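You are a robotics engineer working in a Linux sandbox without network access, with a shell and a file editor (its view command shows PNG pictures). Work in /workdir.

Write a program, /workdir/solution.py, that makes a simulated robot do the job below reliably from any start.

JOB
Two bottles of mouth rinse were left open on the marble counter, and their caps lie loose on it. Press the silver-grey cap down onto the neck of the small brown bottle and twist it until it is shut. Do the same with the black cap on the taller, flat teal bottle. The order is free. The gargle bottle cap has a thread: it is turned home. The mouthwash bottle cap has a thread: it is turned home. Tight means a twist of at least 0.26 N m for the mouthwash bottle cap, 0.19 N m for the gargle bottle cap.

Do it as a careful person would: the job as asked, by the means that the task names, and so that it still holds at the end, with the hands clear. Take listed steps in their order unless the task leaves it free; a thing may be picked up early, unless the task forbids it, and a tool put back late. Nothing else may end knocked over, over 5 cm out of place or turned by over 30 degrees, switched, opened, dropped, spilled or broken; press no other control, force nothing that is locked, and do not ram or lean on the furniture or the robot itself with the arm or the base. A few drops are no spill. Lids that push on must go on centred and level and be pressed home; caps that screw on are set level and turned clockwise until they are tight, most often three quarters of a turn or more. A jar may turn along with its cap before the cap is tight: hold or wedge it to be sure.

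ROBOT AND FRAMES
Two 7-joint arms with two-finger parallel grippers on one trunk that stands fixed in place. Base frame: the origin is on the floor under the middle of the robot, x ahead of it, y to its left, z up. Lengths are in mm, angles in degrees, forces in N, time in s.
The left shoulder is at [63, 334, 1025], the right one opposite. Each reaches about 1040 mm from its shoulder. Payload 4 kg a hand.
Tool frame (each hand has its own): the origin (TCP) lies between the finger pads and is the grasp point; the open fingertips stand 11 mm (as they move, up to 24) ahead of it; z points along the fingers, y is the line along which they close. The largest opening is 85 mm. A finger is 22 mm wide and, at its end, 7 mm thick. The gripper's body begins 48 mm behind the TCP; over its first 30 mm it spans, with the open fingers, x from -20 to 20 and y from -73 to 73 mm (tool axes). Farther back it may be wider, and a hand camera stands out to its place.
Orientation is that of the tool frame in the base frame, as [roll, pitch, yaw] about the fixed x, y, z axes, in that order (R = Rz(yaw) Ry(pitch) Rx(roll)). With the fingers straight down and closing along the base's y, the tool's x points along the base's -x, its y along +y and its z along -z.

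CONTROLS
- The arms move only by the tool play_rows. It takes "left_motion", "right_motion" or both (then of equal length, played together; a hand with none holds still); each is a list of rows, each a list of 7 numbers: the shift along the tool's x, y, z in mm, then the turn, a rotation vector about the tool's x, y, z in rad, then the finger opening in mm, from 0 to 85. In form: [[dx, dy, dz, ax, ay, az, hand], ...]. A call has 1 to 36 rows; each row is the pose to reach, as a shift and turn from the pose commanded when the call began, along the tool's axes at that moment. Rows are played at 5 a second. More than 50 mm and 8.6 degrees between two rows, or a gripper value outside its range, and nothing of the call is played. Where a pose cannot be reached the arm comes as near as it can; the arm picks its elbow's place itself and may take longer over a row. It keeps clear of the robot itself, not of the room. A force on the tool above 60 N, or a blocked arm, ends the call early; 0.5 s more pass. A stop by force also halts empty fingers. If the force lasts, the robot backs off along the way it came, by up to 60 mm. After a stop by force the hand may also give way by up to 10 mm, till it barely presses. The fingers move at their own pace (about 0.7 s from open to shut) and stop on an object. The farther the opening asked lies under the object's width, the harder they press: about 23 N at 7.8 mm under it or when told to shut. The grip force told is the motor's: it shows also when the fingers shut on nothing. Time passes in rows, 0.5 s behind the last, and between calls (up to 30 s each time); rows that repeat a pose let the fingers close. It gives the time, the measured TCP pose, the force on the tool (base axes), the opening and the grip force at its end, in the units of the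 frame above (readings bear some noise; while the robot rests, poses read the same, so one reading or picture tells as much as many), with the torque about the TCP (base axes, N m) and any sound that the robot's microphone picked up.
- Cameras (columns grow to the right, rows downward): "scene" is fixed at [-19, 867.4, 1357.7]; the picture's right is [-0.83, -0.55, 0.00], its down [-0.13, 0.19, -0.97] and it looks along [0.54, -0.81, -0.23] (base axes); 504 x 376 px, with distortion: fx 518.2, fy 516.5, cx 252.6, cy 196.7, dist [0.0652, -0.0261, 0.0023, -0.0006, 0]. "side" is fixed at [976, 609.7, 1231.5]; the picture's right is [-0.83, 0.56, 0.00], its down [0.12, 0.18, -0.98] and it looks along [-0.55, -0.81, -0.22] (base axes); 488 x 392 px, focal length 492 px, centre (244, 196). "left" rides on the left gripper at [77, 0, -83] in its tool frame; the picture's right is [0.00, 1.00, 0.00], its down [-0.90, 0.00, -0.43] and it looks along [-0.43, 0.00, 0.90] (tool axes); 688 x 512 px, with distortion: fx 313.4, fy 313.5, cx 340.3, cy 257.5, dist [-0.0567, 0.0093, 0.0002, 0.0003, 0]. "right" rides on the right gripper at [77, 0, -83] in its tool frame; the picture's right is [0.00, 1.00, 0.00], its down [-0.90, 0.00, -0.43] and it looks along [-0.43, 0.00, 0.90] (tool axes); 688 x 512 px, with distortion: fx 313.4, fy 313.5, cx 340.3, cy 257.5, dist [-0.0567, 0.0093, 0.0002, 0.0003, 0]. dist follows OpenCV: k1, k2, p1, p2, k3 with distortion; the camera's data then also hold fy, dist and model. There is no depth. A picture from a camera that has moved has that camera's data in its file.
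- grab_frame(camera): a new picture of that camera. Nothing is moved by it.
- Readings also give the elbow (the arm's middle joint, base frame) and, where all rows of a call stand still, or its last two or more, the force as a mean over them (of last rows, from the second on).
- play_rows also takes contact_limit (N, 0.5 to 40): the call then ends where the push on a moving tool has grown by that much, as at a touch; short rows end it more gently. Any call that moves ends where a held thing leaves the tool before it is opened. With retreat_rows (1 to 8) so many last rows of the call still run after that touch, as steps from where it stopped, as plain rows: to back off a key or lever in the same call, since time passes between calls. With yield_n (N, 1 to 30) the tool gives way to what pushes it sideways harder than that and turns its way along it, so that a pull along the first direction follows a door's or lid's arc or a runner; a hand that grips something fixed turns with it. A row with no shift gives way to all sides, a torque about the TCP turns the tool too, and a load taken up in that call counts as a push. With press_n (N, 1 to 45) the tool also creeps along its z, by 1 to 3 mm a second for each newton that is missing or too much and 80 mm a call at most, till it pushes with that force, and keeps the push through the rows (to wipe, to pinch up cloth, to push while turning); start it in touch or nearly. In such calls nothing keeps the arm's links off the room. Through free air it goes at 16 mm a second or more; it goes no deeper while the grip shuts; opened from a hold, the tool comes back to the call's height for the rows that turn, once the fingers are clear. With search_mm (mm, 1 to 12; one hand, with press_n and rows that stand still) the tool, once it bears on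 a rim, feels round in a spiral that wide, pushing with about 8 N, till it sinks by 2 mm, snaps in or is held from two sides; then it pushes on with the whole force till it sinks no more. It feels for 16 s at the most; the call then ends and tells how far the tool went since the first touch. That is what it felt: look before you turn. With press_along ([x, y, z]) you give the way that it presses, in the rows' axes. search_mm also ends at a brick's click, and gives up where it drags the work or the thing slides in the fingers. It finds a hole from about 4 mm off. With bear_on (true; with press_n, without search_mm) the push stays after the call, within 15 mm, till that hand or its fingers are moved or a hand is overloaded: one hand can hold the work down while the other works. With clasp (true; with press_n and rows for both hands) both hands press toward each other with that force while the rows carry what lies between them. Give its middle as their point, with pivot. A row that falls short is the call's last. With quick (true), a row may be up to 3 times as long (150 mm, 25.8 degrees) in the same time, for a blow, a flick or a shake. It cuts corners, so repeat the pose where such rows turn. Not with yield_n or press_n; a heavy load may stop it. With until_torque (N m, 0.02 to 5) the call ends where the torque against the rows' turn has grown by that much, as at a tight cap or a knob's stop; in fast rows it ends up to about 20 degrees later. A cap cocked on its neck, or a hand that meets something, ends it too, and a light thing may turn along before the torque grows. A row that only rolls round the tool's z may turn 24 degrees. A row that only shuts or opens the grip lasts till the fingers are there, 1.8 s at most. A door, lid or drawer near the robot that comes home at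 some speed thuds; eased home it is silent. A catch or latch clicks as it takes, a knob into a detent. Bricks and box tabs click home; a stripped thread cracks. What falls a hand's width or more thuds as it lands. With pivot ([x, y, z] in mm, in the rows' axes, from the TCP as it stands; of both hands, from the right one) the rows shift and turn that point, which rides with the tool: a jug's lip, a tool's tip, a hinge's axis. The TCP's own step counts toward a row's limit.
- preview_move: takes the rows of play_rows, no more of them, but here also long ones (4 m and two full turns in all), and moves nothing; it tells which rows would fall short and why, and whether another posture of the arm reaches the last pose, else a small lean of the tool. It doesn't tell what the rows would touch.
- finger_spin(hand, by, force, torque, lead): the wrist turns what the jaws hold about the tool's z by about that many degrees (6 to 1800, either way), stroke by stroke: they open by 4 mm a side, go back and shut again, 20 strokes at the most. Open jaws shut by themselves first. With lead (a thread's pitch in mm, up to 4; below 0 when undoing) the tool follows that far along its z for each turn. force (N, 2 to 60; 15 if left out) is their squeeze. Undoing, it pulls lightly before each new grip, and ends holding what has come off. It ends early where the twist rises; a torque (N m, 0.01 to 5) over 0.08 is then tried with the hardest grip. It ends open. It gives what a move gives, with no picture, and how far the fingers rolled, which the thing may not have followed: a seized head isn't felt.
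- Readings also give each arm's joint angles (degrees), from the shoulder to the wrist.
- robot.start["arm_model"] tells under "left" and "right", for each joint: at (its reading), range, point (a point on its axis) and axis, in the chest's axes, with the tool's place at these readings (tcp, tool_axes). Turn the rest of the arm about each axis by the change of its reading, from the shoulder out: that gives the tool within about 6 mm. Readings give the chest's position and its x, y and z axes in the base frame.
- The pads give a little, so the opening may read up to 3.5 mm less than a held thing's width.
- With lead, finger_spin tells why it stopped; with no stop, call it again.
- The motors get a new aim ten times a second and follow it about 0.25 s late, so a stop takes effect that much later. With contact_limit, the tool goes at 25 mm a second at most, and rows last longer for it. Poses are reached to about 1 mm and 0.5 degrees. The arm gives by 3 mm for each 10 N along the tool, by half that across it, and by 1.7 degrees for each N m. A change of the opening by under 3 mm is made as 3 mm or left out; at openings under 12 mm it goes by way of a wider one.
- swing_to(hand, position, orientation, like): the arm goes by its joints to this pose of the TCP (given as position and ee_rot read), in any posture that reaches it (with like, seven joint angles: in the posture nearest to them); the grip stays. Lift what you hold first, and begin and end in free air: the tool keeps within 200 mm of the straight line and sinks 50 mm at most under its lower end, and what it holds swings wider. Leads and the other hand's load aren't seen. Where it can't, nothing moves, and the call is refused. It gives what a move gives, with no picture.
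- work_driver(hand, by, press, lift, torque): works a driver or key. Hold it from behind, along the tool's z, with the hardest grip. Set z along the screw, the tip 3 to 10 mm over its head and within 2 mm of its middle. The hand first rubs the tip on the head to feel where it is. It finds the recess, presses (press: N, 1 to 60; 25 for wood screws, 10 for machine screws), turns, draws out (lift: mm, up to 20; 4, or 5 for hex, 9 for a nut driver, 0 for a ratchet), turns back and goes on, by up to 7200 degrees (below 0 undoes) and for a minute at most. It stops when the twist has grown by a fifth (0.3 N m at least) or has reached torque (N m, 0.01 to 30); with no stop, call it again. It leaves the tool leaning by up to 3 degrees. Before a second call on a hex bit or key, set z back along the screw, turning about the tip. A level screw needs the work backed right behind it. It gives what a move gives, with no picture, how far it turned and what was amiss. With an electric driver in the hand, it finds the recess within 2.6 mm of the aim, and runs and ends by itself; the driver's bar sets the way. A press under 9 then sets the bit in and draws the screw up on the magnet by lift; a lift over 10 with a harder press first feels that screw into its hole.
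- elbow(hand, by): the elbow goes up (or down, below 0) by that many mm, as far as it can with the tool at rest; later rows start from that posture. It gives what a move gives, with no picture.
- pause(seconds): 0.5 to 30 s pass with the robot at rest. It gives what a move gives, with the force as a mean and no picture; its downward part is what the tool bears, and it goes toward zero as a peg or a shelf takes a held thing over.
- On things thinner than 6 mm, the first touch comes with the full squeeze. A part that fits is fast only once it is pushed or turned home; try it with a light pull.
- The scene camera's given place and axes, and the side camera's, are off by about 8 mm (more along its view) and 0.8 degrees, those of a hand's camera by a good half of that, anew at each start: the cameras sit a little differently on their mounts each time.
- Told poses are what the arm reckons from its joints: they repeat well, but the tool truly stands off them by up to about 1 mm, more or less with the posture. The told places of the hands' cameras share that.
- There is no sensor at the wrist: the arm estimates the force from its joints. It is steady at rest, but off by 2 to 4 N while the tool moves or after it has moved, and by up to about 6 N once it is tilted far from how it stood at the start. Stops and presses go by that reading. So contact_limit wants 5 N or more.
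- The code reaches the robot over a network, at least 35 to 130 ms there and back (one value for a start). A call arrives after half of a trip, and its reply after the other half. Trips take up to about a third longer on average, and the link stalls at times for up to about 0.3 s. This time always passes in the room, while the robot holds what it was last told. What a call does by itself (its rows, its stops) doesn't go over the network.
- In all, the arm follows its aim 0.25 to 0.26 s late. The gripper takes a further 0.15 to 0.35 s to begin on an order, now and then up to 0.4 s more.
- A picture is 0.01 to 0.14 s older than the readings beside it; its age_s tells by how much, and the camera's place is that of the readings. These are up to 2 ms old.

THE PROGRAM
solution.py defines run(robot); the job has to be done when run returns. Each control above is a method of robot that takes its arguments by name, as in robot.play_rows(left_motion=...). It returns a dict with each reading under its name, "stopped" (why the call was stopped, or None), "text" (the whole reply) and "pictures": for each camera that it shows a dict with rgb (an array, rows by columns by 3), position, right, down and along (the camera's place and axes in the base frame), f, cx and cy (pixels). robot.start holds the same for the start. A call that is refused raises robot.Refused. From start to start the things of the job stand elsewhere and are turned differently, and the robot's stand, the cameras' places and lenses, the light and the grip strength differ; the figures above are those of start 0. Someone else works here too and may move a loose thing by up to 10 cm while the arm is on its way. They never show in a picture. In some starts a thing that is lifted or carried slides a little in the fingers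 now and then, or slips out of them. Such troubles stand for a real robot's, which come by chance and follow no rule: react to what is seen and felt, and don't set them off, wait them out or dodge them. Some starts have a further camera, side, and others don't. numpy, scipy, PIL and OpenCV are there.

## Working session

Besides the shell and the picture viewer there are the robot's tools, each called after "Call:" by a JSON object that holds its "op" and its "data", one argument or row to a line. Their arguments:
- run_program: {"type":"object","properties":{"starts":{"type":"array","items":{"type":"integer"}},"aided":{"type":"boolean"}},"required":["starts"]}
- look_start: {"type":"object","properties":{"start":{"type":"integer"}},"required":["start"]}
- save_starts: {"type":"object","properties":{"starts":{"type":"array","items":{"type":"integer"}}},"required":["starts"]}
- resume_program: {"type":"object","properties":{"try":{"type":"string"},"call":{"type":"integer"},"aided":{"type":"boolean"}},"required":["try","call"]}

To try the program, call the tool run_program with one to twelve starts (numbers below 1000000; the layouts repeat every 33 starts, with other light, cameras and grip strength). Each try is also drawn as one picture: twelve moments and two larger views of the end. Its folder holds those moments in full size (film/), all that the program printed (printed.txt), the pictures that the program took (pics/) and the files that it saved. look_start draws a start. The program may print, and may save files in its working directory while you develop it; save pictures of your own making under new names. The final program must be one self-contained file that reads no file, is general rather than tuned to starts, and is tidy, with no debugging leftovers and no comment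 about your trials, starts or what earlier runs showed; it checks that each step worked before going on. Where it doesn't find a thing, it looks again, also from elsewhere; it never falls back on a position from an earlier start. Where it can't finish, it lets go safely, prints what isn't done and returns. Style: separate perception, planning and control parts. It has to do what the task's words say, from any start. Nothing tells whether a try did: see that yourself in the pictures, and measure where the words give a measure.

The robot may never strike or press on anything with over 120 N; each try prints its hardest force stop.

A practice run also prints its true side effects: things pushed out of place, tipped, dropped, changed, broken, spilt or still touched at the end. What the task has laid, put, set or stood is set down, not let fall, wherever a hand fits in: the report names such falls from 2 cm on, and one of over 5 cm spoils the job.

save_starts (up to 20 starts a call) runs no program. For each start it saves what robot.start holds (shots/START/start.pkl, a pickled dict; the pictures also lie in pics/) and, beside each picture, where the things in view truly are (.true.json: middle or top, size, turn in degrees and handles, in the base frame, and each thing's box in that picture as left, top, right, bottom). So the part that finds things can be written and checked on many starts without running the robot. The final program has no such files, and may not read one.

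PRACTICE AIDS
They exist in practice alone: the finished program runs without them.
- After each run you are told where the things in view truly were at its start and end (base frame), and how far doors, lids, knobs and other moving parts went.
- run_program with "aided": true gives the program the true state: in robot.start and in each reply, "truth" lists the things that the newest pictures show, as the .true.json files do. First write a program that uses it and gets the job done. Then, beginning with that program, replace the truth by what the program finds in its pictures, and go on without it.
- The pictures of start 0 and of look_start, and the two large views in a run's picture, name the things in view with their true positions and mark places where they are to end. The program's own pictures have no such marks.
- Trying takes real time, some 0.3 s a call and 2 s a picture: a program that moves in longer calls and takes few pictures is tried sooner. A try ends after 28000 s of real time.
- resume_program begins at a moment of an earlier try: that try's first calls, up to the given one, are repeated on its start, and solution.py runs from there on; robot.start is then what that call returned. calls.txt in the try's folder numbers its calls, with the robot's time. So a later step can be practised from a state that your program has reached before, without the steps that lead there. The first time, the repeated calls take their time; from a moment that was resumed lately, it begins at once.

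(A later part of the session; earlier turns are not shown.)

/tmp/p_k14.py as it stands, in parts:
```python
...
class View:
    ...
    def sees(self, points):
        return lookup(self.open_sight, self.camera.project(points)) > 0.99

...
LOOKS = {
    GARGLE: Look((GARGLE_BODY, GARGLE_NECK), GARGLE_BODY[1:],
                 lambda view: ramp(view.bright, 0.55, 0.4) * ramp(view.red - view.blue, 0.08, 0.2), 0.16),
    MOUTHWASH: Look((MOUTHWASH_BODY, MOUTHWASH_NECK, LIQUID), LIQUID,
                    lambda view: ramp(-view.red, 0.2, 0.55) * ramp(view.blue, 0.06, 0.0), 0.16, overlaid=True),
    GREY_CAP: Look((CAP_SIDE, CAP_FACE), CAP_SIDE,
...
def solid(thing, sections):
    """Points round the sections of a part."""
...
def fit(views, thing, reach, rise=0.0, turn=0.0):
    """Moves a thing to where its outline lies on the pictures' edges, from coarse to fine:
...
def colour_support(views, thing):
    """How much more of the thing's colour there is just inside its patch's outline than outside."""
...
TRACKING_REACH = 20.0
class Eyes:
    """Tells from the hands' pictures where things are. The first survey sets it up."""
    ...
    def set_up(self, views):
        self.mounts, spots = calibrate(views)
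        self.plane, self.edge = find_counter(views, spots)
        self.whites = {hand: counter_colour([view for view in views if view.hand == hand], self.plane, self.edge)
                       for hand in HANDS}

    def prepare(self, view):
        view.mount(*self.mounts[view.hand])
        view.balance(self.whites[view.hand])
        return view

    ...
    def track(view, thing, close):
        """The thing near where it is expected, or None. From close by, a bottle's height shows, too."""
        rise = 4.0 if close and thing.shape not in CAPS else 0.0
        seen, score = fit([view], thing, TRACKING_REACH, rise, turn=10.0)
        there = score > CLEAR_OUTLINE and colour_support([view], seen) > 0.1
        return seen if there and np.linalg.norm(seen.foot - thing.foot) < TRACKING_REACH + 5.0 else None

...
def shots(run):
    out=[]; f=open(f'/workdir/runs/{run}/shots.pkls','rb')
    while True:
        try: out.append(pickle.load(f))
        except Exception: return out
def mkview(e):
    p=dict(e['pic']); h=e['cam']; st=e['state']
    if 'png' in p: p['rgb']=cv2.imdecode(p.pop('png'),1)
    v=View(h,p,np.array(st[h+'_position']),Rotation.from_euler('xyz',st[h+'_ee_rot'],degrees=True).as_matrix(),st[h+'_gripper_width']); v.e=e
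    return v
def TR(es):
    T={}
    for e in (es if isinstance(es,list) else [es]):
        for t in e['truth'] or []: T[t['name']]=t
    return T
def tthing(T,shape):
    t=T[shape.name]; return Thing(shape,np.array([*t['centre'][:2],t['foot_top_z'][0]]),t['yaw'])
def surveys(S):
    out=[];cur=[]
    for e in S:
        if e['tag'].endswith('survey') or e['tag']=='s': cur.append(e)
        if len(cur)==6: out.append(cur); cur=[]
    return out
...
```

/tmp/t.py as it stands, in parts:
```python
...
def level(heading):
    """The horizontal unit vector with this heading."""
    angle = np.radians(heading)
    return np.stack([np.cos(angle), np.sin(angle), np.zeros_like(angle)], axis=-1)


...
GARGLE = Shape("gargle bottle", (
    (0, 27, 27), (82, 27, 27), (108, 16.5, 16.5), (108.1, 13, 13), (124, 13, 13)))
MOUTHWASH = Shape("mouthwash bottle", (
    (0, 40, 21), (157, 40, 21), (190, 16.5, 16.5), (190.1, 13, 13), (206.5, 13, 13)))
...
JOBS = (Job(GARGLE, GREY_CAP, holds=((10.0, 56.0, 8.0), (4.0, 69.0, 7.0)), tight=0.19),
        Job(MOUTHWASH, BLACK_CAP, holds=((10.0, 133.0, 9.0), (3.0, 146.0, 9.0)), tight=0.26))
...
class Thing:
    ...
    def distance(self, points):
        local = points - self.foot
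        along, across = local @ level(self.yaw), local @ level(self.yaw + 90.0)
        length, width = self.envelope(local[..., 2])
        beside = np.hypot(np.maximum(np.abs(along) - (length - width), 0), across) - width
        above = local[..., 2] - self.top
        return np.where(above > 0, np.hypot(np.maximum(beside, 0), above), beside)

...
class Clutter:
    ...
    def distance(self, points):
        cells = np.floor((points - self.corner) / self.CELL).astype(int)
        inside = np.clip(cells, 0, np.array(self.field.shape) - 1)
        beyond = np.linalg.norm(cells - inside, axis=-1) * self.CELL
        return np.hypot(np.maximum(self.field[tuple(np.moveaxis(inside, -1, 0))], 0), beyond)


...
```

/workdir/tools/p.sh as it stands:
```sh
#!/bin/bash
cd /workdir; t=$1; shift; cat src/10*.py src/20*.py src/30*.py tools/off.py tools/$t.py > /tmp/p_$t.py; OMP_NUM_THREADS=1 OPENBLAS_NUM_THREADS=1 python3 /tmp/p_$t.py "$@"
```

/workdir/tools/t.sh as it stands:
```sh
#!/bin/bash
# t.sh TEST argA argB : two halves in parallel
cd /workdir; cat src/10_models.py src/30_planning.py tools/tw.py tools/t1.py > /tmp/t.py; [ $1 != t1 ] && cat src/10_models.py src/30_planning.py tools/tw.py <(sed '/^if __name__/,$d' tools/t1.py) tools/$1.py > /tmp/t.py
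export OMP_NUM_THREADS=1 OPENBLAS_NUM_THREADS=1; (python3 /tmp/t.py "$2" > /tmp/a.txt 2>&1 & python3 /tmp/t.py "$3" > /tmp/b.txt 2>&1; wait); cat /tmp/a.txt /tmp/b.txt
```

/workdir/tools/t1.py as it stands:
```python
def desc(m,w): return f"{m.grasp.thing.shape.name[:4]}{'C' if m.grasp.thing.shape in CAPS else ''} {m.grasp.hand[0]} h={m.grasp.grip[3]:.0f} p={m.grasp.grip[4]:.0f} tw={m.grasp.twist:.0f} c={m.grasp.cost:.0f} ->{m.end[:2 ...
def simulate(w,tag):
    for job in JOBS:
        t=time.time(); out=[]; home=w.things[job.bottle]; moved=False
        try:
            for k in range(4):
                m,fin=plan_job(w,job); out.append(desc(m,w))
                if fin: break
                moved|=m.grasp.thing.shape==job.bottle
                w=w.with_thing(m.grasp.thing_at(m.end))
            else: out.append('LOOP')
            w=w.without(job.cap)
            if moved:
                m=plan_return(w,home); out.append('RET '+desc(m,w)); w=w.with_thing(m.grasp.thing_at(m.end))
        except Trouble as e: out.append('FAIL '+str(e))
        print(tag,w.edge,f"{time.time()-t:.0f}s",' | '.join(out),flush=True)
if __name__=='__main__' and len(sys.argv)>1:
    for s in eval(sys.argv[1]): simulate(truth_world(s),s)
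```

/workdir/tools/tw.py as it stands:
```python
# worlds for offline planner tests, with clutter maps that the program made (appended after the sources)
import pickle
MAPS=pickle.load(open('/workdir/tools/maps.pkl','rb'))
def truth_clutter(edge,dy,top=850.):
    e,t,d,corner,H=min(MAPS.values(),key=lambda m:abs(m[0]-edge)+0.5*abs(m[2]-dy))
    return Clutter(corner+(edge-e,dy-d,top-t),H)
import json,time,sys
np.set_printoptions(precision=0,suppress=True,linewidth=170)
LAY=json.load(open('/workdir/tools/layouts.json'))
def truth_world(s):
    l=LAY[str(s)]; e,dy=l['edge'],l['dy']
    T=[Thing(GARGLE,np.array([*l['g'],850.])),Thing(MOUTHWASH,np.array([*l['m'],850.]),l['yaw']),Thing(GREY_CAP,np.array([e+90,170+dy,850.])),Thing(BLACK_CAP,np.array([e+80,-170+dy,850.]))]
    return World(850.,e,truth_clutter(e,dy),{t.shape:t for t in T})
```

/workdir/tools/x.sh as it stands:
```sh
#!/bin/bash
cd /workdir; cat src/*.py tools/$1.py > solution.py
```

```bash
cd /workdir
cat > tools/k15.py <<'E'
run=sys.argv[1]
S=shots(run); E=Eyes(); E.set_up([mkview(e) for e in surveys(S)[0]])
T={}
for e in S:
    T.update(TR(e))
    if e['tag'].endswith('take'):
        v=E.prepare(mkview(e)); p=v.tool_position
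        # the bottle that the hand heads for: that of the next aim picture
        nxt=[x for x in S if x['n']>e['n'] and x['tag'].endswith('aim')][:3][-1]; q=np.array(nxt['state'][nxt['cam']+'_position'])
        sh=min((GARGLE,MOUTHWASH),key=lambda s:tthing(T,s).distance(q)); th=tthing(T,sh)
        job=[j for j in JOBS if j.bottle==sh][0]
        th=replace(th,capped=T[job.cap.name]['centre'][2]>900)
        pts=solid(th,LOOKS[sh].patch); vis=v.sees(pts).mean()
        t=time.time(); s,sc=fit([v],th,TRACKING_REACH,0,turn=10.); t=time.time()-t
        fp=[]
        for a in (0,90,180,270):
            o=replace(th,foot=th.foot+55*level(float(a))); r=E.track(v,o,False); fp.append('-' if r is None else f'{np.linalg.norm(r.foot-o.foot):.0f}')
        print(e['n'],sh.name[:4],th.capped,f"h {p[2]-850:.0f} vis {vis:.2f} e {sc:.2f} c {colour_support([v],s):.2f} c0 {colour_support([v],th):.2f} err {np.linalg.norm(s.foot-th.foot):.1f} t {t:.1f}",fp)
E
(tools/p.sh k15 013_start0 > /tmp/a.txt 2>&1 & sleep 2; tools/p.sh k15 013_start8 > /tmp/b.txt 2>&1; wait); cat /tmp/a.txt /tmp/b.txt
```

```text
27 garg False h 289 vis 1.00 e 0.50 c 0.45 c0 0.47 err 0.7 t 0.1 ['-', '-', '-', '-']
30 garg False h 239 vis 1.00 e 0.53 c 0.50 c0 0.50 err 0.2 t 0.1 ['-', '-', '-', '-']
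33 garg False h 186 vis 1.00 e 0.56 c 0.52 c0 0.52 err 0.8 t 0.1 ['-', '-', '-', '-']
36 garg False h 134 vis 1.00 e 0.57 c 0.60 c0 0.58 err 0.5 t 0.1 ['-', '-', '-', '-']
148 garg True h 289 vis 1.00 e 0.42 c 0.30 c0 0.32 err 1.3 t 0.1 ['-', '-', '-', '-']
151 garg True h 237 vis 1.00 e 0.42 c 0.35 c0 0.35 err 0.6 t 0.1 ['-', '-', '-', '-']
154 garg True h 186 vis 1.00 e 0.46 c 0.33 c0 0.34 err 0.8 t 0.1 ['-', '-', '-', '-']
157 garg True h 133 vis 1.00 e 0.51 c 0.40 c0 0.40 err 0.7 t 0.1 ['-', '-', '-', '-']
270 mout False h 289 vis 1.00 e 0.53 c 0.34 c0 0.33 err 0.6 t 0.2 ['-', '-', '-', '-']
273 mout False h 247 vis 1.00 e 0.53 c 0.33 c0 0.33 err 0.6 t 0.2 ['-', '-', '-', '-']
375 mout False h 288 vis 0.29 e 0.52 c 0.34 c0 0.33 err 1.0 t 0.1 ['-', '-', '-', '-']
491 garg True h 290 vis 1.00 e 0.43 c 0.34 c0 0.34 err 0.8 t 0.1 ['-', '-', '-', '-']
494 garg True h 238 vis 1.00 e 0.44 c 0.36 c0 0.36 err 0.0 t 0.1 ['-', '-', '-', '-']
497 garg True h 187 vis 1.00 e 0.47 c 0.37 c0 0.38 err 0.4 t 0.1 ['-', '-', '-', '-']
500 garg True h 134 vis 1.00 e 0.50 c 0.43 c0 0.42 err 0.2 t 0.1 ['-', '-', '-', '-']
613 garg True h 290 vis 1.00 e 0.40 c 0.36 c0 0.37 err 1.0 t 0.1 ['-', '-', '-', '-']
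616 garg True h 238 vis 1.00 e 0.44 c 0.35 c0 0.36 err 0.7 t 0.1 ['-', '-', '-', '-']
619 garg True h 185 vis 1.00 e 0.46 c 0.36 c0 0.36 err 0.6 t 0.1 ['-', '-', '-', '-']
622 garg True h 134 vis 1.00 e 0.52 c 0.38 c0 0.37 err 0.8 t 0.1 ['-', '-', '-', '-']
730 mout True h 289 vis 1.00 e 0.59 c 0.63 c0 0.62 err 2.1 t 0.2 ['-', '-', '24', '-']
733 mout True h 246 vis 1.00 e 0.59 c 0.69 c0 0.68 err 2.1 t 0.2 ['-', '-', '-', '-']
736 mout True h 202 vis 1.00 e 0.59 c 0.71 c0 0.72 err 3.6 t 0.2 ['-', '-', '-', '-']
830 mout True h 294 vis 1.00 e 0.60 c 0.63 c0 0.62 err 2.1 t 0.1 ['-', '-', '-', '-']
833 mout True h 253 vis 1.00 e 0.60 c 0.67 c0 0.63 err 2.9 t 0.2 ['-', '-', '-', '-']
836 mout True h 214 vis 1.00 e 0.61 c 0.69 c0 0.70 err 3.5 t 0.2 ['-', '-', '-', '-']
883 garg True h 293 vis 1.00 e 0.42 c 0.35 c0 0.34 err 1.6 t 0.0 ['-', '-', '-', '-']
886 garg True h 239 vis 1.00 e 0.44 c 0.36 c0 0.36 err 0.8 t 0.0 ['-', '-', '-', '-']
889 garg True h 187 vis 1.00 e 0.47 c 0.37 c0 0.38 err 1.0 t 0.1 ['-', '-', '-', '-']
892 garg True h 135 vis 1.00 e 0.51 c 0.41 c0 0.41 err 0.8 t 0.1 ['-', '-', '-', '-']
1001 garg True h 289 vis 1.00 e 0.42 c 0.36 c0 0.35 err 1.0 t 0.0 ['-', '-', '-', '-']
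1004 garg True h 237 vis 1.00 e 0.43 c 0.36 c0 0.36 err 0.9 t 0.1 ['-', '-', '-', '-']
1007 garg True h 186 vis 1.00 e 0.47 c 0.38 c0 0.38 err 1.0 t 0.1 ['-', '-', '-', '-']
1010 garg True h 134 vis 1.00 e 0.49 c 0.42 c0 0.42 err 1.0 t 0.1 ['-', '-', '-', '-']
1128 garg True h 290 vis 1.00 e 0.45 c 0.29 c0 0.31 err 2.8 t 0.0 ['-', '-', '-', '-']
1131 garg True h 242 vis 1.00 e 0.45 c 0.29 c0 0.30 err 3.3 t 0.0 ['-', '-', '-', '-']
1134 garg True h 195 vis 1.00 e 0.44 c 0.34 c0 0.33 err 0.8 t 0.1 ['-', '-', '-', '-']
1137 garg True h 148 vis 1.00 e 0.47 c 0.35 c0 0.34 err 1.0 t 0.1 ['-', '-', '-', '-']
27 garg False h 290 vis 1.00 e 0.54 c 0.51 c0 0.48 err 1.2 t 0.0 ['-', '-', '-', '-']
30 garg False h 237 vis 1.00 e 0.53 c 0.50 c0 0.48 err 0.8 t 0.1 ['-', '-', '-', '-']
33 garg False h 184 vis 1.00 e 0.53 c 0.52 c0 0.52 err 1.5 t 0.0 ['-', '-', '-', '-']
36 garg False h 133 vis 1.00 e 0.54 c 0.55 c0 0.58 err 0.6 t 0.1 ['-', '-', '-', '-']
149 garg True h 291 vis 1.00 e 0.42 c 0.34 c0 0.35 err 2.5 t 0.0 ['-', '-', '-', '-']
152 garg True h 238 vis 1.00 e 0.45 c 0.36 c0 0.36 err 1.2 t 0.0 ['-', '-', '-', '-']
155 garg True h 185 vis 1.00 e 0.46 c 0.38 c0 0.39 err 0.8 t 0.1 ['-', '-', '-', '-']
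158 garg True h 134 vis 1.00 e 0.51 c 0.43 c0 0.44 err 0.6 t 0.1 ['-', '-', '-', '-']
263 garg True h 291 vis 1.00 e 0.43 c 0.26 c0 0.27 err 2.2 t 0.0 ['-', '-', '-', '-']
266 garg True h 241 vis 1.00 e 0.43 c 0.28 c0 0.28 err 2.5 t 0.1 ['-', '-', '-', '-']
269 garg True h 190 vis 1.00 e 0.46 c 0.29 c0 0.30 err 2.2 t 0.1 ['-', '-', '-', '-']
315 mout False h 290 vis 1.00 e 0.57 c 0.42 c0 0.42 err 1.3 t 0.2 ['-', '-', '-', '-']
318 mout False h 247 vis 1.00 e 0.58 c 0.45 c0 0.45 err 0.8 t 0.2 ['-', '-', '-', '-']
364 mout False h 289 vis 1.00 e 0.62 c 0.58 c0 0.55 err 1.3 t 0.2 ['-', '-', '16', '-']
367 mout False h 245 vis 1.00 e 0.62 c 0.67 c0 0.66 err 0.5 t 0.2 ['-', '-', '-', '-']
370 mout False h 202 vis 1.00 e 0.60 c 0.74 c0 0.74 err 0.6 t 0.2 ['-', '-', '22', '-']
473 mout True h 290 vis 1.00 e 0.64 c 0.58 c0 0.54 err 2.5 t 0.2 ['-', '-', '-', '-']
476 mout True h 251 vis 1.00 e 0.63 c 0.65 c0 0.61 err 2.2 t 0.2 ['-', '-', '-', '-']
479 mout True h 213 vis 1.00 e 0.63 c 0.73 c0 0.69 err 2.2 t 0.2 ['-', '-', '-', '-']
```

```bash
cd /workdir && awk '$1>=286 && $1<=392' runs/013_start0/log.txt | grep -v survey | sed 's/ j \[.*\] / /' | cut -c1-170 | head -50; grep -h 'close_on/grip/set_fingers' runs/01[1-3]*/log.txt runs/012*/log.txt | awk '{for(i=1;i<=NF;i++) if($i=="w") print $(i+1)}' | sort -n | uniq -c | tr '\n' ';'
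```

```text
286 551s let_go/withdraw/set_fingers r  p [775.5 -68.3 995.6] F [ 0.8  1.3 -1. ] Mz -0.27 -0.22 w 85.1 
287 554s let_go/withdraw r  p [ 745.  -133.3 1051.7] F [ 1.2  1.6 -1.5] Mz -0.19 -0.18 w 85.1 
288 556s let_go/withdraw r  p [ 743.9 -132.8 1137.7] F [ 0.9  1.8 -1.3] Mz -0.42 -0.1 w 85.1 
289 559s let_go/withdraw r  p [ 620.9 -271.3 1169.2] F [-0.1  2.4 -0.4] Mz -0.56 -0.25 w 85.1 
290 564s let_go/withdraw/swing r  p [ 499.7 -320.5 1180.4] F [-1.   0.9 -1.2] Mz -0.27 -0.41 w 85.1 
291 564s let_go/withdraw/set_fingers r  p [ 499.9 -320.6 1180.1] F [-0.9  0.9 -1.1] Mz -0.27 -0.4 w 85.1 
292 565s let_go/withdraw/swing l  p [ 499.8  320.3 1180.1] F [-2.3  4.2  1.2] Mz -0.41 -0.26 w 85.1 
293 566s let_go/withdraw/set_fingers l  p [ 499.8  320.3 1180.1] F [-2.2  4.2  1.2] Mz -0.4 -0.28 w 85.1 
294 567s let_go/withdraw/swing r  p [ 499.9 -320.6 1180.1] F [-0.9  0.8 -1.2] Mz -0.27 -0.41 w 85.1 
295 568s let_go/withdraw/set_fingers r  p [ 499.9 -320.6 1180.2] F [-0.8  0.9 -1.3] Mz -0.27 -0.4 w 85.1 
296 569s let_go/withdraw/swing r  p [ 499.9 -320.6 1180.1] F [-0.9  0.9 -1.2] Mz -0.27 -0.39 w 85.1 
297 570s let_go/withdraw/set_fingers r  p [ 499.9 -320.6 1180.1] F [-0.9  0.8 -1.2] Mz -0.26 -0.39 w 85.1 
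298 570s let_go/withdraw/swing l  p [ 499.8  320.3 1180.1] F [-2.3  4.1  1.2] Mz -0.4 -0.27 w 85.1 
299 571s let_go/withdraw/set_fingers l  p [ 499.8  320.3 1180.1] F [-2.3  4.1  1.1] Mz -0.4 -0.26 w 85.1 
300 572s let_go/withdraw/swing r  p [ 499.9 -320.6 1180.1] F [-0.9  0.8 -1.1] Mz -0.26 -0.39 w 85.1 
301 573s let_go/withdraw/set_fingers r  p [ 499.9 -320.6 1180.1] F [-0.8  0.8 -1.2] Mz -0.26 -0.39 w 85.1 
322 623s shift/take/swing r  p [ 499.8 -320.  1180.2] F [-1.3  2.6 -1.9] Mz -0.23 -0.27 w 85.1 
323 624s shift/take/set_fingers r  p [ 499.8 -320.  1180.2] F [-1.3  2.5 -1.8] Mz -0.23 -0.26 w 62.5 
324 626s shift/take r  p [ 683.9 -174.2 1137.4] F [-0.8  0.6 -0.1] Mz -0.09 -0.09 w 62.5 
325 628s shift/take r  p [ 682.4 -174.  1093.7] F [ 0.2  0.1 -0.2] Mz -0.05 -0.09 w 62.5 
326 629s shift/take r  p [ 682.9 -174.2 1048.8] F [-0.4  2.1  0.6] Mz -0.05 -0.09 w 62.5 
327 630s shift/take r  p [ 682.6 -174.2 1004.3] F [-0.4  1.4 -0.4] Mz -0.08 -0.09 w 62.5 
328 632s shift/take r  p [ 682.4 -174.3  960. ] F [0.3 1.6 0.1] Mz -0.01 -0.09 w 62.5 
329 634s shift/take r  p [ 682.6 -174.1  916.3] F [ 0.   2.7 -0.1] Mz -0.15 -0.08 w 62.5 
331 shift/take/aim PIC right g[681,181,904]y96t0 m[780,-56,945]y-100t0 mC[700,-170,860]y180t0 gC[681,181,968]y-79t0
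332 637s shift/take r {'contact_limit': 14.0} p [ 689.1 -172.9  893.9] F [-1.3  1.  -0.1] Mz -0.07 -0.08 w 62.5 
334 shift/take/aim PIC right g[681,181,904]y96t0 m[780,-56,945]y-100t0 mC[700,-170,860]y180t0 gC[681,181,968]y-79t0
335 640s shift/take r {'contact_limit': 14.0} p [ 695.1 -171.3  872.8] F [-0.8  2.5  0.2] Mz -0.09 -0.07 w 62.5 
337 shift/take/aim PIC right g[681,181,904]y96t0 m[780,-56,945]y-100t0 mC[700,-170,860]y180t0 gC[681,181,968]y-79t0
338 642s shift/take/close_on/grip/set_fingers r  p [ 695.4 -171.6  875.2] F [-1.1  0.3  3. ] Mz -0.05 -0.09 w 34.1 
339 644s shift/bring/carry r  p [ 695.6 -171.2  884.1] F [ 0.2  1.6 -3.3] Mz -0.1 -0.08 w 34.1 
340 645s shift/bring/carry r  p [ 680.6 -134.   887.6] F [ 0.3  1.1 -1.9] Mz -0.11 -0.08 w 34.1 
341 649s shift/bring/carry r  p [658.4  -0.7 887.4] F [ 0.2  1.4 -1.1] Mz -0.11 -0.1 w 34.1 
342 651s shift/bring/set_down r {'contact_limit': 10.0} p [658.5  -0.5 875.3] F [-2.2  0.1  4.1] Mz -0.12 -0.09 w 34.1 
343 653s shift/bring/set_down/set_fingers r  p [658.4  -0.6 875.2] F [-0.8  0.9 -0.1] Mz -0.07 -0.1 w 42.9 
344 654s shift/bring/set_down r  p [658.6  -0.2 874.2] F [-0.9  1.6  4.2] Mz -0.09 -0.1 w 42.9 
345 656s shift/withdraw/set_fingers r  p [658.5  -0.3 874.1] F [-0.8  1.5 -0.3] Mz -0.08 -0.11 w 61.6 
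346 657s shift/withdraw r  p [644.7  -4.3 913.4] F [-0.5  1.4 -1.4] Mz -0.13 -0.09 w 61.6 
347 660s shift/withdraw r  p [ 645.7   -3.6 1137.5] F [-1.1  0.3 -1.4] Mz -0.04 -0.09 w 61.6 
348 663s shift/withdraw r  p [ 501.  -321.  1178.9] F [-1.4  1.6 -1.4] Mz -0.3 -0.15 w 61.6 
349 664s shift/withdraw/swing r  p [ 500.7 -320.  1180.3] F [-1.6  0.8 -2.1] Mz -0.13 -0.14 w 61.6 
350 666s shift/withdraw/set_fingers r  p [ 500.6 -320.  1180.2] F [-1.7  0.9 -2.1] Mz -0.14 -0.14 w 85.1 
371 709s hold_at_station/take/swing l  p [ 619.7  270.  1170.3] F [-3.9  1.9  1.2] Mz -0.21 -0.19 w 85.1 
372 710s hold_at_station/take/set_fingers l  p [ 619.8  270.3 1170.2] F [-3.9  2.   1.2] Mz -0.22 -0.19 w 85.1 
373 713s hold_at_station/take l  p [ 779.6  -37.1 1137.6] F [-2.3  3.2  2.2] Mz 0.66 -0.11 w 85.1 
375 hold_at_station/take PIC left g[681,181,904]y96t0 m[780,-56,945]y-100t0 gC[681,181,968]y-79t0 mC[663,1,860]y180t0
376 716s hold_at_station/take l  p [ 778.3  -36.5 1099. ] F [-1.3  3.5 -0.1] Mz 0.49 -0.11 w 85.1 
378 hold_at_station/take/aim PIC left g[681,181,904]y96t0 m[780,-56,945]y-100t0 mC[663,1,860]y180t0 gC[681,181,968]y-79t0
379 721s hold_at_station/take l {'contact_limit': 14.0} p [ 779.3  -42.9 1040.6] F [-1.3  2.3  2.1] Mz 0.59 -0.11 w 85.1 
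381 hold_at_station/take/aim PIC left g[681,181,904]y96t0 m[780,-56,945]y-100t0 mC[663,1,860]y180t0 gC[681,181,968]y-79t0
      2 33.2;      1 33.6;      2 33.7;      2 33.9;      4 34.1;      1 34.3;      7 41.6;      1 41.9;      1 42.5;      1 47.3;      3 51.8;      2 53.1;      4 53.2;      9 53.7;
```

```bash
cd /workdir && tools/t.sh t1 'range(0,11)' 'range(11,20)' | cut -c1-260
```

```text
0 620 1s garg r h=-1 p=10 tw=0 c=-25 ->[38. 81.],-10 n=2 up=14
0 620 17s mout r h=62 p=32 tw=-21 c=0 ->[148. -67.],30 n=2 up=14 | moutC r h=14 p=72 tw=0 c=-35 ->[ 38. -61.],14 n=3 up=14 | mout l h=30 p=10 tw=0 c=-26 ->[  37. -240.],0 n=2 up=14 | RET mout r h=30 p=32 tw=0 c=-34 ->[159. -57.],83 n=2 up=14
1 570.0 1s garg r h=-9 p=10 tw=0 c=-23 ->[67. 79.],10 n=2 up=14
1 570.0 1s mout l h=-2 p=10 tw=0 c=-31 ->[ 37. -58.],-10 n=2 up=14
2 520.0 1s garg r h=15 p=10 tw=0 c=-25 ->[67. 79.],10 n=2 up=14
2 520.0 1s mout l h=-47 p=10 tw=0 c=-33 ->[ 69. -53.],-50 n=2 up=14
3 570.0 1s garg r h=11 p=10 tw=0 c=-30 ->[67. 79.],10 n=2 up=14
3 570.0 1s mout l h=-67 p=10 tw=8 c=-8 ->[ 42. -52.],-60 n=2 up=14
4 570.0 1s garg r h=-10 p=10 tw=0 c=-25 ->[67. 79.],10 n=2 up=14
4 570.0 1s mout l h=-56 p=32 tw=0 c=-30 ->[147. -58.],-10 n=2 up=14 | mout l h=-10 p=10 tw=0 c=-32 ->[ 38. -57.],-20 n=2 up=14 | RET mout l h=-10 p=32 tw=0 c=-32 ->[184. -38.],-56 n=2 up=14
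5 620 1s garg r h=42 p=10 tw=0 c=-30 ->[41. 74.],50 n=2 up=14
5 620 14s moutC r h=-6 p=90 tw=0 c=-32 ->[42.  0.],-6 n=3 up=14 | mout l h=-29 p=10 tw=0 c=-35 ->[  37. -220.],0 n=2 up=14
6 570.0 1s garg r h=-14 p=10 tw=0 c=-18 ->[50. 39.],10 n=2 up=14
6 570.0 2s mout l h=-70 p=15 tw=21 c=1 ->[ 150. -118.],-10 n=2 up=14 | mout l h=-10 p=10 tw=0 c=-31 ->[  49. -118.],-10 n=2 up=14 | RET mout l h=-10 p=32 tw=0 c=-31 ->[ 184. -102.],-81 n=2 up=14
7 570.0 1s garg r h=19 p=10 tw=0 c=-27 ->[51. 37.],20 n=2 up=14
7 570.0 1s mout l h=-13 p=10 tw=0 c=-32 ->[  50. -117.],-20 n=2 up=14
8 570.0 1s garg r h=30 p=10 tw=0 c=-35 ->[68. 76.],30 n=2 up=14
8 570.0 2s mout l h=-91 p=32 tw=15 c=-17 ->[147. -88.],-10 n=2 up=14 | mout l h=-10 p=10 tw=0 c=-32 ->[ 37. -60.],0 n=2 up=14 | RET mout l h=-10 p=15 tw=0 c=-32 ->[ 154. -123.],-88 n=2 up=14
9 570.0 1s garg r h=19 p=10 tw=0 c=-34 ->[68. 77.],20 n=2 up=14
9 570.0 1s mout l h=-49 p=10 tw=0 c=-33 ->[ 42. -52.],-60 n=2 up=14
10 570.0 1s garg r h=2 p=10 tw=0 c=-16 ->[67. 80.],0 n=2 up=14
10 570.0 1s mout l h=-47 p=10 tw=15 c=-23 ->[ 42. -52.],-60 n=2 up=14
11 520.0 1s garg r h=14 p=10 tw=0 c=-24 ->[92. 79.],10 n=2 up=14
11 520.0 1s mout l h=-16 p=10 tw=8 c=-27 ->[ 66. -58.],-10 n=2 up=14
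12 570.0 1s garg r h=30 p=10 tw=0 c=-35 ->[68. 76.],30 n=2 up=14
12 570.0 1s mout l h=-4 p=10 tw=0 c=-31 ->[ 37. -58.],-10 n=2 up=14
13 620 1s garg r h=41 p=10 tw=0 c=-30 ->[41. 74.],50 n=2 up=14
13 620 10s moutC r h=14 p=72 tw=0 c=-35 ->[ 38. -61.],14 n=2 up=14 | mout l h=26 p=10 tw=-21 c=-14 ->[  37. -240.],0 n=2 up=14
14 620 0s garg r h=28 p=10 tw=0 c=-35 ->[40. 75.],40 n=2 up=14
14 620 6s mout r h=67 p=45 tw=0 c=-27 ->[146. -88.],-10 n=2 up=14 | moutC r h=4 p=72 tw=0 c=-31 ->[38. -0.],4 n=3 up=14 | mout l h=-10 p=10 tw=0 c=-32 ->[  37. -220.],0 n=2 up=14 | RET mout r h=-10 p=45 tw=0 c=-31 ->[ 160. -131.],67 n=2 up=14
15 570.0 1s garg r h=41 p=10 tw=0 c=-30 ->[52. 35.],40 n=2 up=14
15 570.0 1s mout l h=-44 p=10 tw=21 c=-4 ->[  50. -116.],-30 n=2 up=14
16 570.0 1s garg r h=27 p=10 tw=0 c=-35 ->[51. 36.],30 n=2 up=14
16 570.0 2s mout l h=-86 p=32 tw=0 c=-21 ->[ 147. -148.],-10 n=2 up=14 | mout l h=-10 p=10 tw=0 c=-31 ->[  49. -118.],-10 n=2 up=14 | RET mout l h=-10 p=32 tw=0 c=-31 ->[ 189. -132.],-86 n=2 up=14
17 620.0 0s garg r h=28 p=4 tw=0 c=-28 ->[30. 37.],30 n=2 up=14
17 620.0 5s moutC r h=0 p=72 tw=0 c=-26 ->[38. -0.],0 n=3 up=36 | mout l h=-38 p=10 tw=0 c=-34 ->[  49. -260.],0 n=2 up=14
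18 570.0 1s garg r h=-10 p=10 tw=0 c=-11 ->[67. 79.],10 n=2 up=14
18 570.0 2s mout l h=-60 p=32 tw=0 c=-24 ->[147. -58.],-10 n=2 up=14 | mout l h=-10 p=10 tw=0 c=-32 ->[ 38. -57.],-20 n=2 up=14 | RET mout l h=-10 p=32 tw=0 c=-32 ->[185. -26.],-60 n=2 up=14
19 620 1s garg r h=32 p=4 tw=0 c=-26 ->[41. 76.],40 n=2 up=14
19 620 2s moutC r h=14 p=90 tw=0 c=-35 ->[42.  0.],30 n=3 up=14 | mout l h=6 p=10 tw=0 c=-30 ->[  37. -220.],0 n=2 up=14
```

```bash
cd /workdir && sed -i 's/^TILT, ASIDE = .*/TILT, ASIDE = 4.5, 0.0/' tools/x2.py && tools/x.sh x2
```

```text
(no output)
```

Call:
{"op": "resume_program", "data": {
  "try": "013_start0",
  "call": 78,
  "aided": true
}}

```text
start 0: the program ran to its end; ended at 199 s after 35 calls; force stops 0; side effects: gargle is still touched; picture: runs/018_start0/film.png
truly, at the start (base frame, mm): gargle bottle middle [781.0, 68.0, 904.0], turned 112.0 degrees; mouthwash bottle middle [781.0, -56.0, 945.0], turned -97.0 degrees
truly, at the end (base frame, mm): gargle bottle middle [668.0, 80.0, 904.0], turned 102.0 degrees; mouthwash bottle middle [781.0, -56.0, 945.0], turned -97.0 degrees; gargle bottle cap middle [668.0, 80.0, 968.0], turned -177.0 degrees; heated roller middle [800.0, 225.0, 881.0], turned 180.0 degrees; mouthwash bottle cap middle [700.0, -170.0, 860.0], turned 180.0 degrees; nail care drawer middle [798.0, -10.0, 698.0], slid to 0.0 (shut 0.0, open 320.0); roller case button middle [942.0, 115.0, 892.0], slid to -0.0 (shut 0.0, open 2.0); face towel middle [762.0, 403.0, 853.0], its own corners [[663.0, 506.0, 853.0], [657.0, 309.0, 853.0], [856.0, 302.0, 853.0], [862.0, 500.0, 853.0]], 100% lying open; facial steamer switch middle [979.0, -85.0, 875.0], turned to -7.0 degrees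 (shut -7.0, open 7.0); heated roller case middle [1005.0, 185.0, 894.0], turned -90.0 degrees; roller case lid middle [1018.0, 185.0, 960.0], turned to -0.0 degrees (shut 0.0, open 100.0); facial steamer middle [1036.0, -55.0, 965.0], turned -90.0 degrees; straightener arm middle [866.0, -265.0, 897.0], turned to 9.0 degrees (shut 0.0, open 9.0); hair straightener middle [873.0, -265.0, 861.0], turned -90.0 degrees; roller drawer middle [790.0, -10.0, 486.0], slid to 0.0 (shut 0.0, open 320.0)
truly, parts that move: nail care drawer slides from 0 (shut) to 320 (open) mm: 0 at the start, 0 to 0 on the way, 0 at the end; roller case button slides from 0 (shut) to 2 (open) mm: -0 at the start, -0 to -0 on the way, -0 at the end; facial steamer switch turns from -7 (shut) to 7 (open) degrees: -7 at the start, -7 to -7 on the way, -7 at the end; roller case lid turns from 0 (shut) to 100 (open) degrees: -0 at the start, -0 to -0 on the way, -0 at the end; straightener arm turns from 0 (shut) to 9 (open) degrees: 9 at the start, 9 to 9 on the way, 9 at the end; roller drawer slides from 0 (shut) to 320 (open) mm: 0 at the start, 0 to 0 on the way, 0 at the end
```

```bash
cd /workdir && cat runs/018_start0/x.txt | cut -c1-170 | awk 'NR<14 || NR>20'
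```

```text
start z 1005.3 F [1.3 1.8 0.4] Mz c -0.05 h -0.27 yaw c -9.50 h -10.00 w 33.2 cap 145.0 [668.0, 79.0, 991.0] tilt 0 bottle 103.0 [668.0, 79.0, 904.0] 0
tilted z 1005.9 F [-0.8  1.6 -0.6] Mz c -0.12 h -0.29 yaw c 42.27 h -9.90 w 33.2 cap -163.0 [667.0, 79.0, 991.0] tilt 5 bottle 103.0 [668.0, 79.0, 904.0] 0
pressed z 986.8 F [0.1 0.2 8. ] Mz c -0.07 h -0.44 yaw c 42.29 h -9.91 w 33.2 cap -163.0 [667.0, 79.0, 972.0] tilt 5 bottle 102.0 [668.0, 79.0, 904.0] 0
turned z 986.8 F [-3.2  3.4  7. ] Mz c 0.04 h -0.38 yaw c -61.68 h -9.91 w 33.2 cap 93.0 [667.0, 80.0, 972.0] tilt 5 bottle 102.0 [668.0, 79.0, 904.0] 0
open z 986.8 F [-1.9  2.3 -0.5] Mz c 0.02 h -0.29 yaw c -61.79 h -9.91 w 62.0 cap 93.0 [668.0, 79.0, 971.0] tilt 0 bottle 102.0 [668.0, 79.0, 904.0] 0
centred z 986.8 F [0.2 1.2 0.3] Mz c -0.18 h -0.28 yaw c -9.70 h -9.91 w 62.0 cap 93.0 [668.0, 79.0, 971.0] tilt 0 bottle 102.0 [668.0, 79.0, 904.0] 0
.0, 0.0], [0.0, 0.0, 1.0]]
fingers rolled: 244.0
strokes: 4
stopped: the twist at the wrist rose to the torque asked for ['stopped', 'text', 'time', 'chest position', 'chest axes', 'fingers rolled', 'strokes', 'truth', 'pictures']
spun z 983.8 F [0.1 0.9 1.8] Mz c -0.16 h -0.24 yaw c -16.70 h -9.91 w 49.5 cap -155.0 [668.0, 80.0, 969.0] tilt 0 bottle 102.0 [668.0, 80.0, 904.0] 0
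0 z 983.9 F [-1.5  0.7  0.9] Mz c -0.04 h -0.40 yaw c -19.10 h -10.20 w 34.1 
1 z 983.9 F [-0.5  1.9 -1.6] Mz c 0.11 h -0.45 yaw c -22.10 h -10.21 w 34.1 
9 z 983.7 F [0.1 2.3 1. ] Mz c 0.14 h -0.64 yaw c -46.00 h -10.40 w 33.7 
10 z 983.8 F [ 0.4 -0.1  0.4] Mz c 0.17 h -0.73 yaw c -48.60 h -10.70 w 33.2 
11 z 983.8 F [-1.1  0.1 -0.4] Mz c 0.39 h -0.80 yaw c -51.30 h -10.79 w 33.2 cap -179.0 [668.0, 80.0, 968.0] tilt 0 bottle 101.0 [668.0, 79.0, 904.0] 0
open z 983.8 F [-1.2  1.4 -0.5] Mz c -0.17 h -0.25 yaw c -52.30 h -9.90 w 62.0 cap -177.0 [668.0, 80.0, 968.0] tilt 0 bottle 102.0 [668.0, 80.0, 904.0] 0
```

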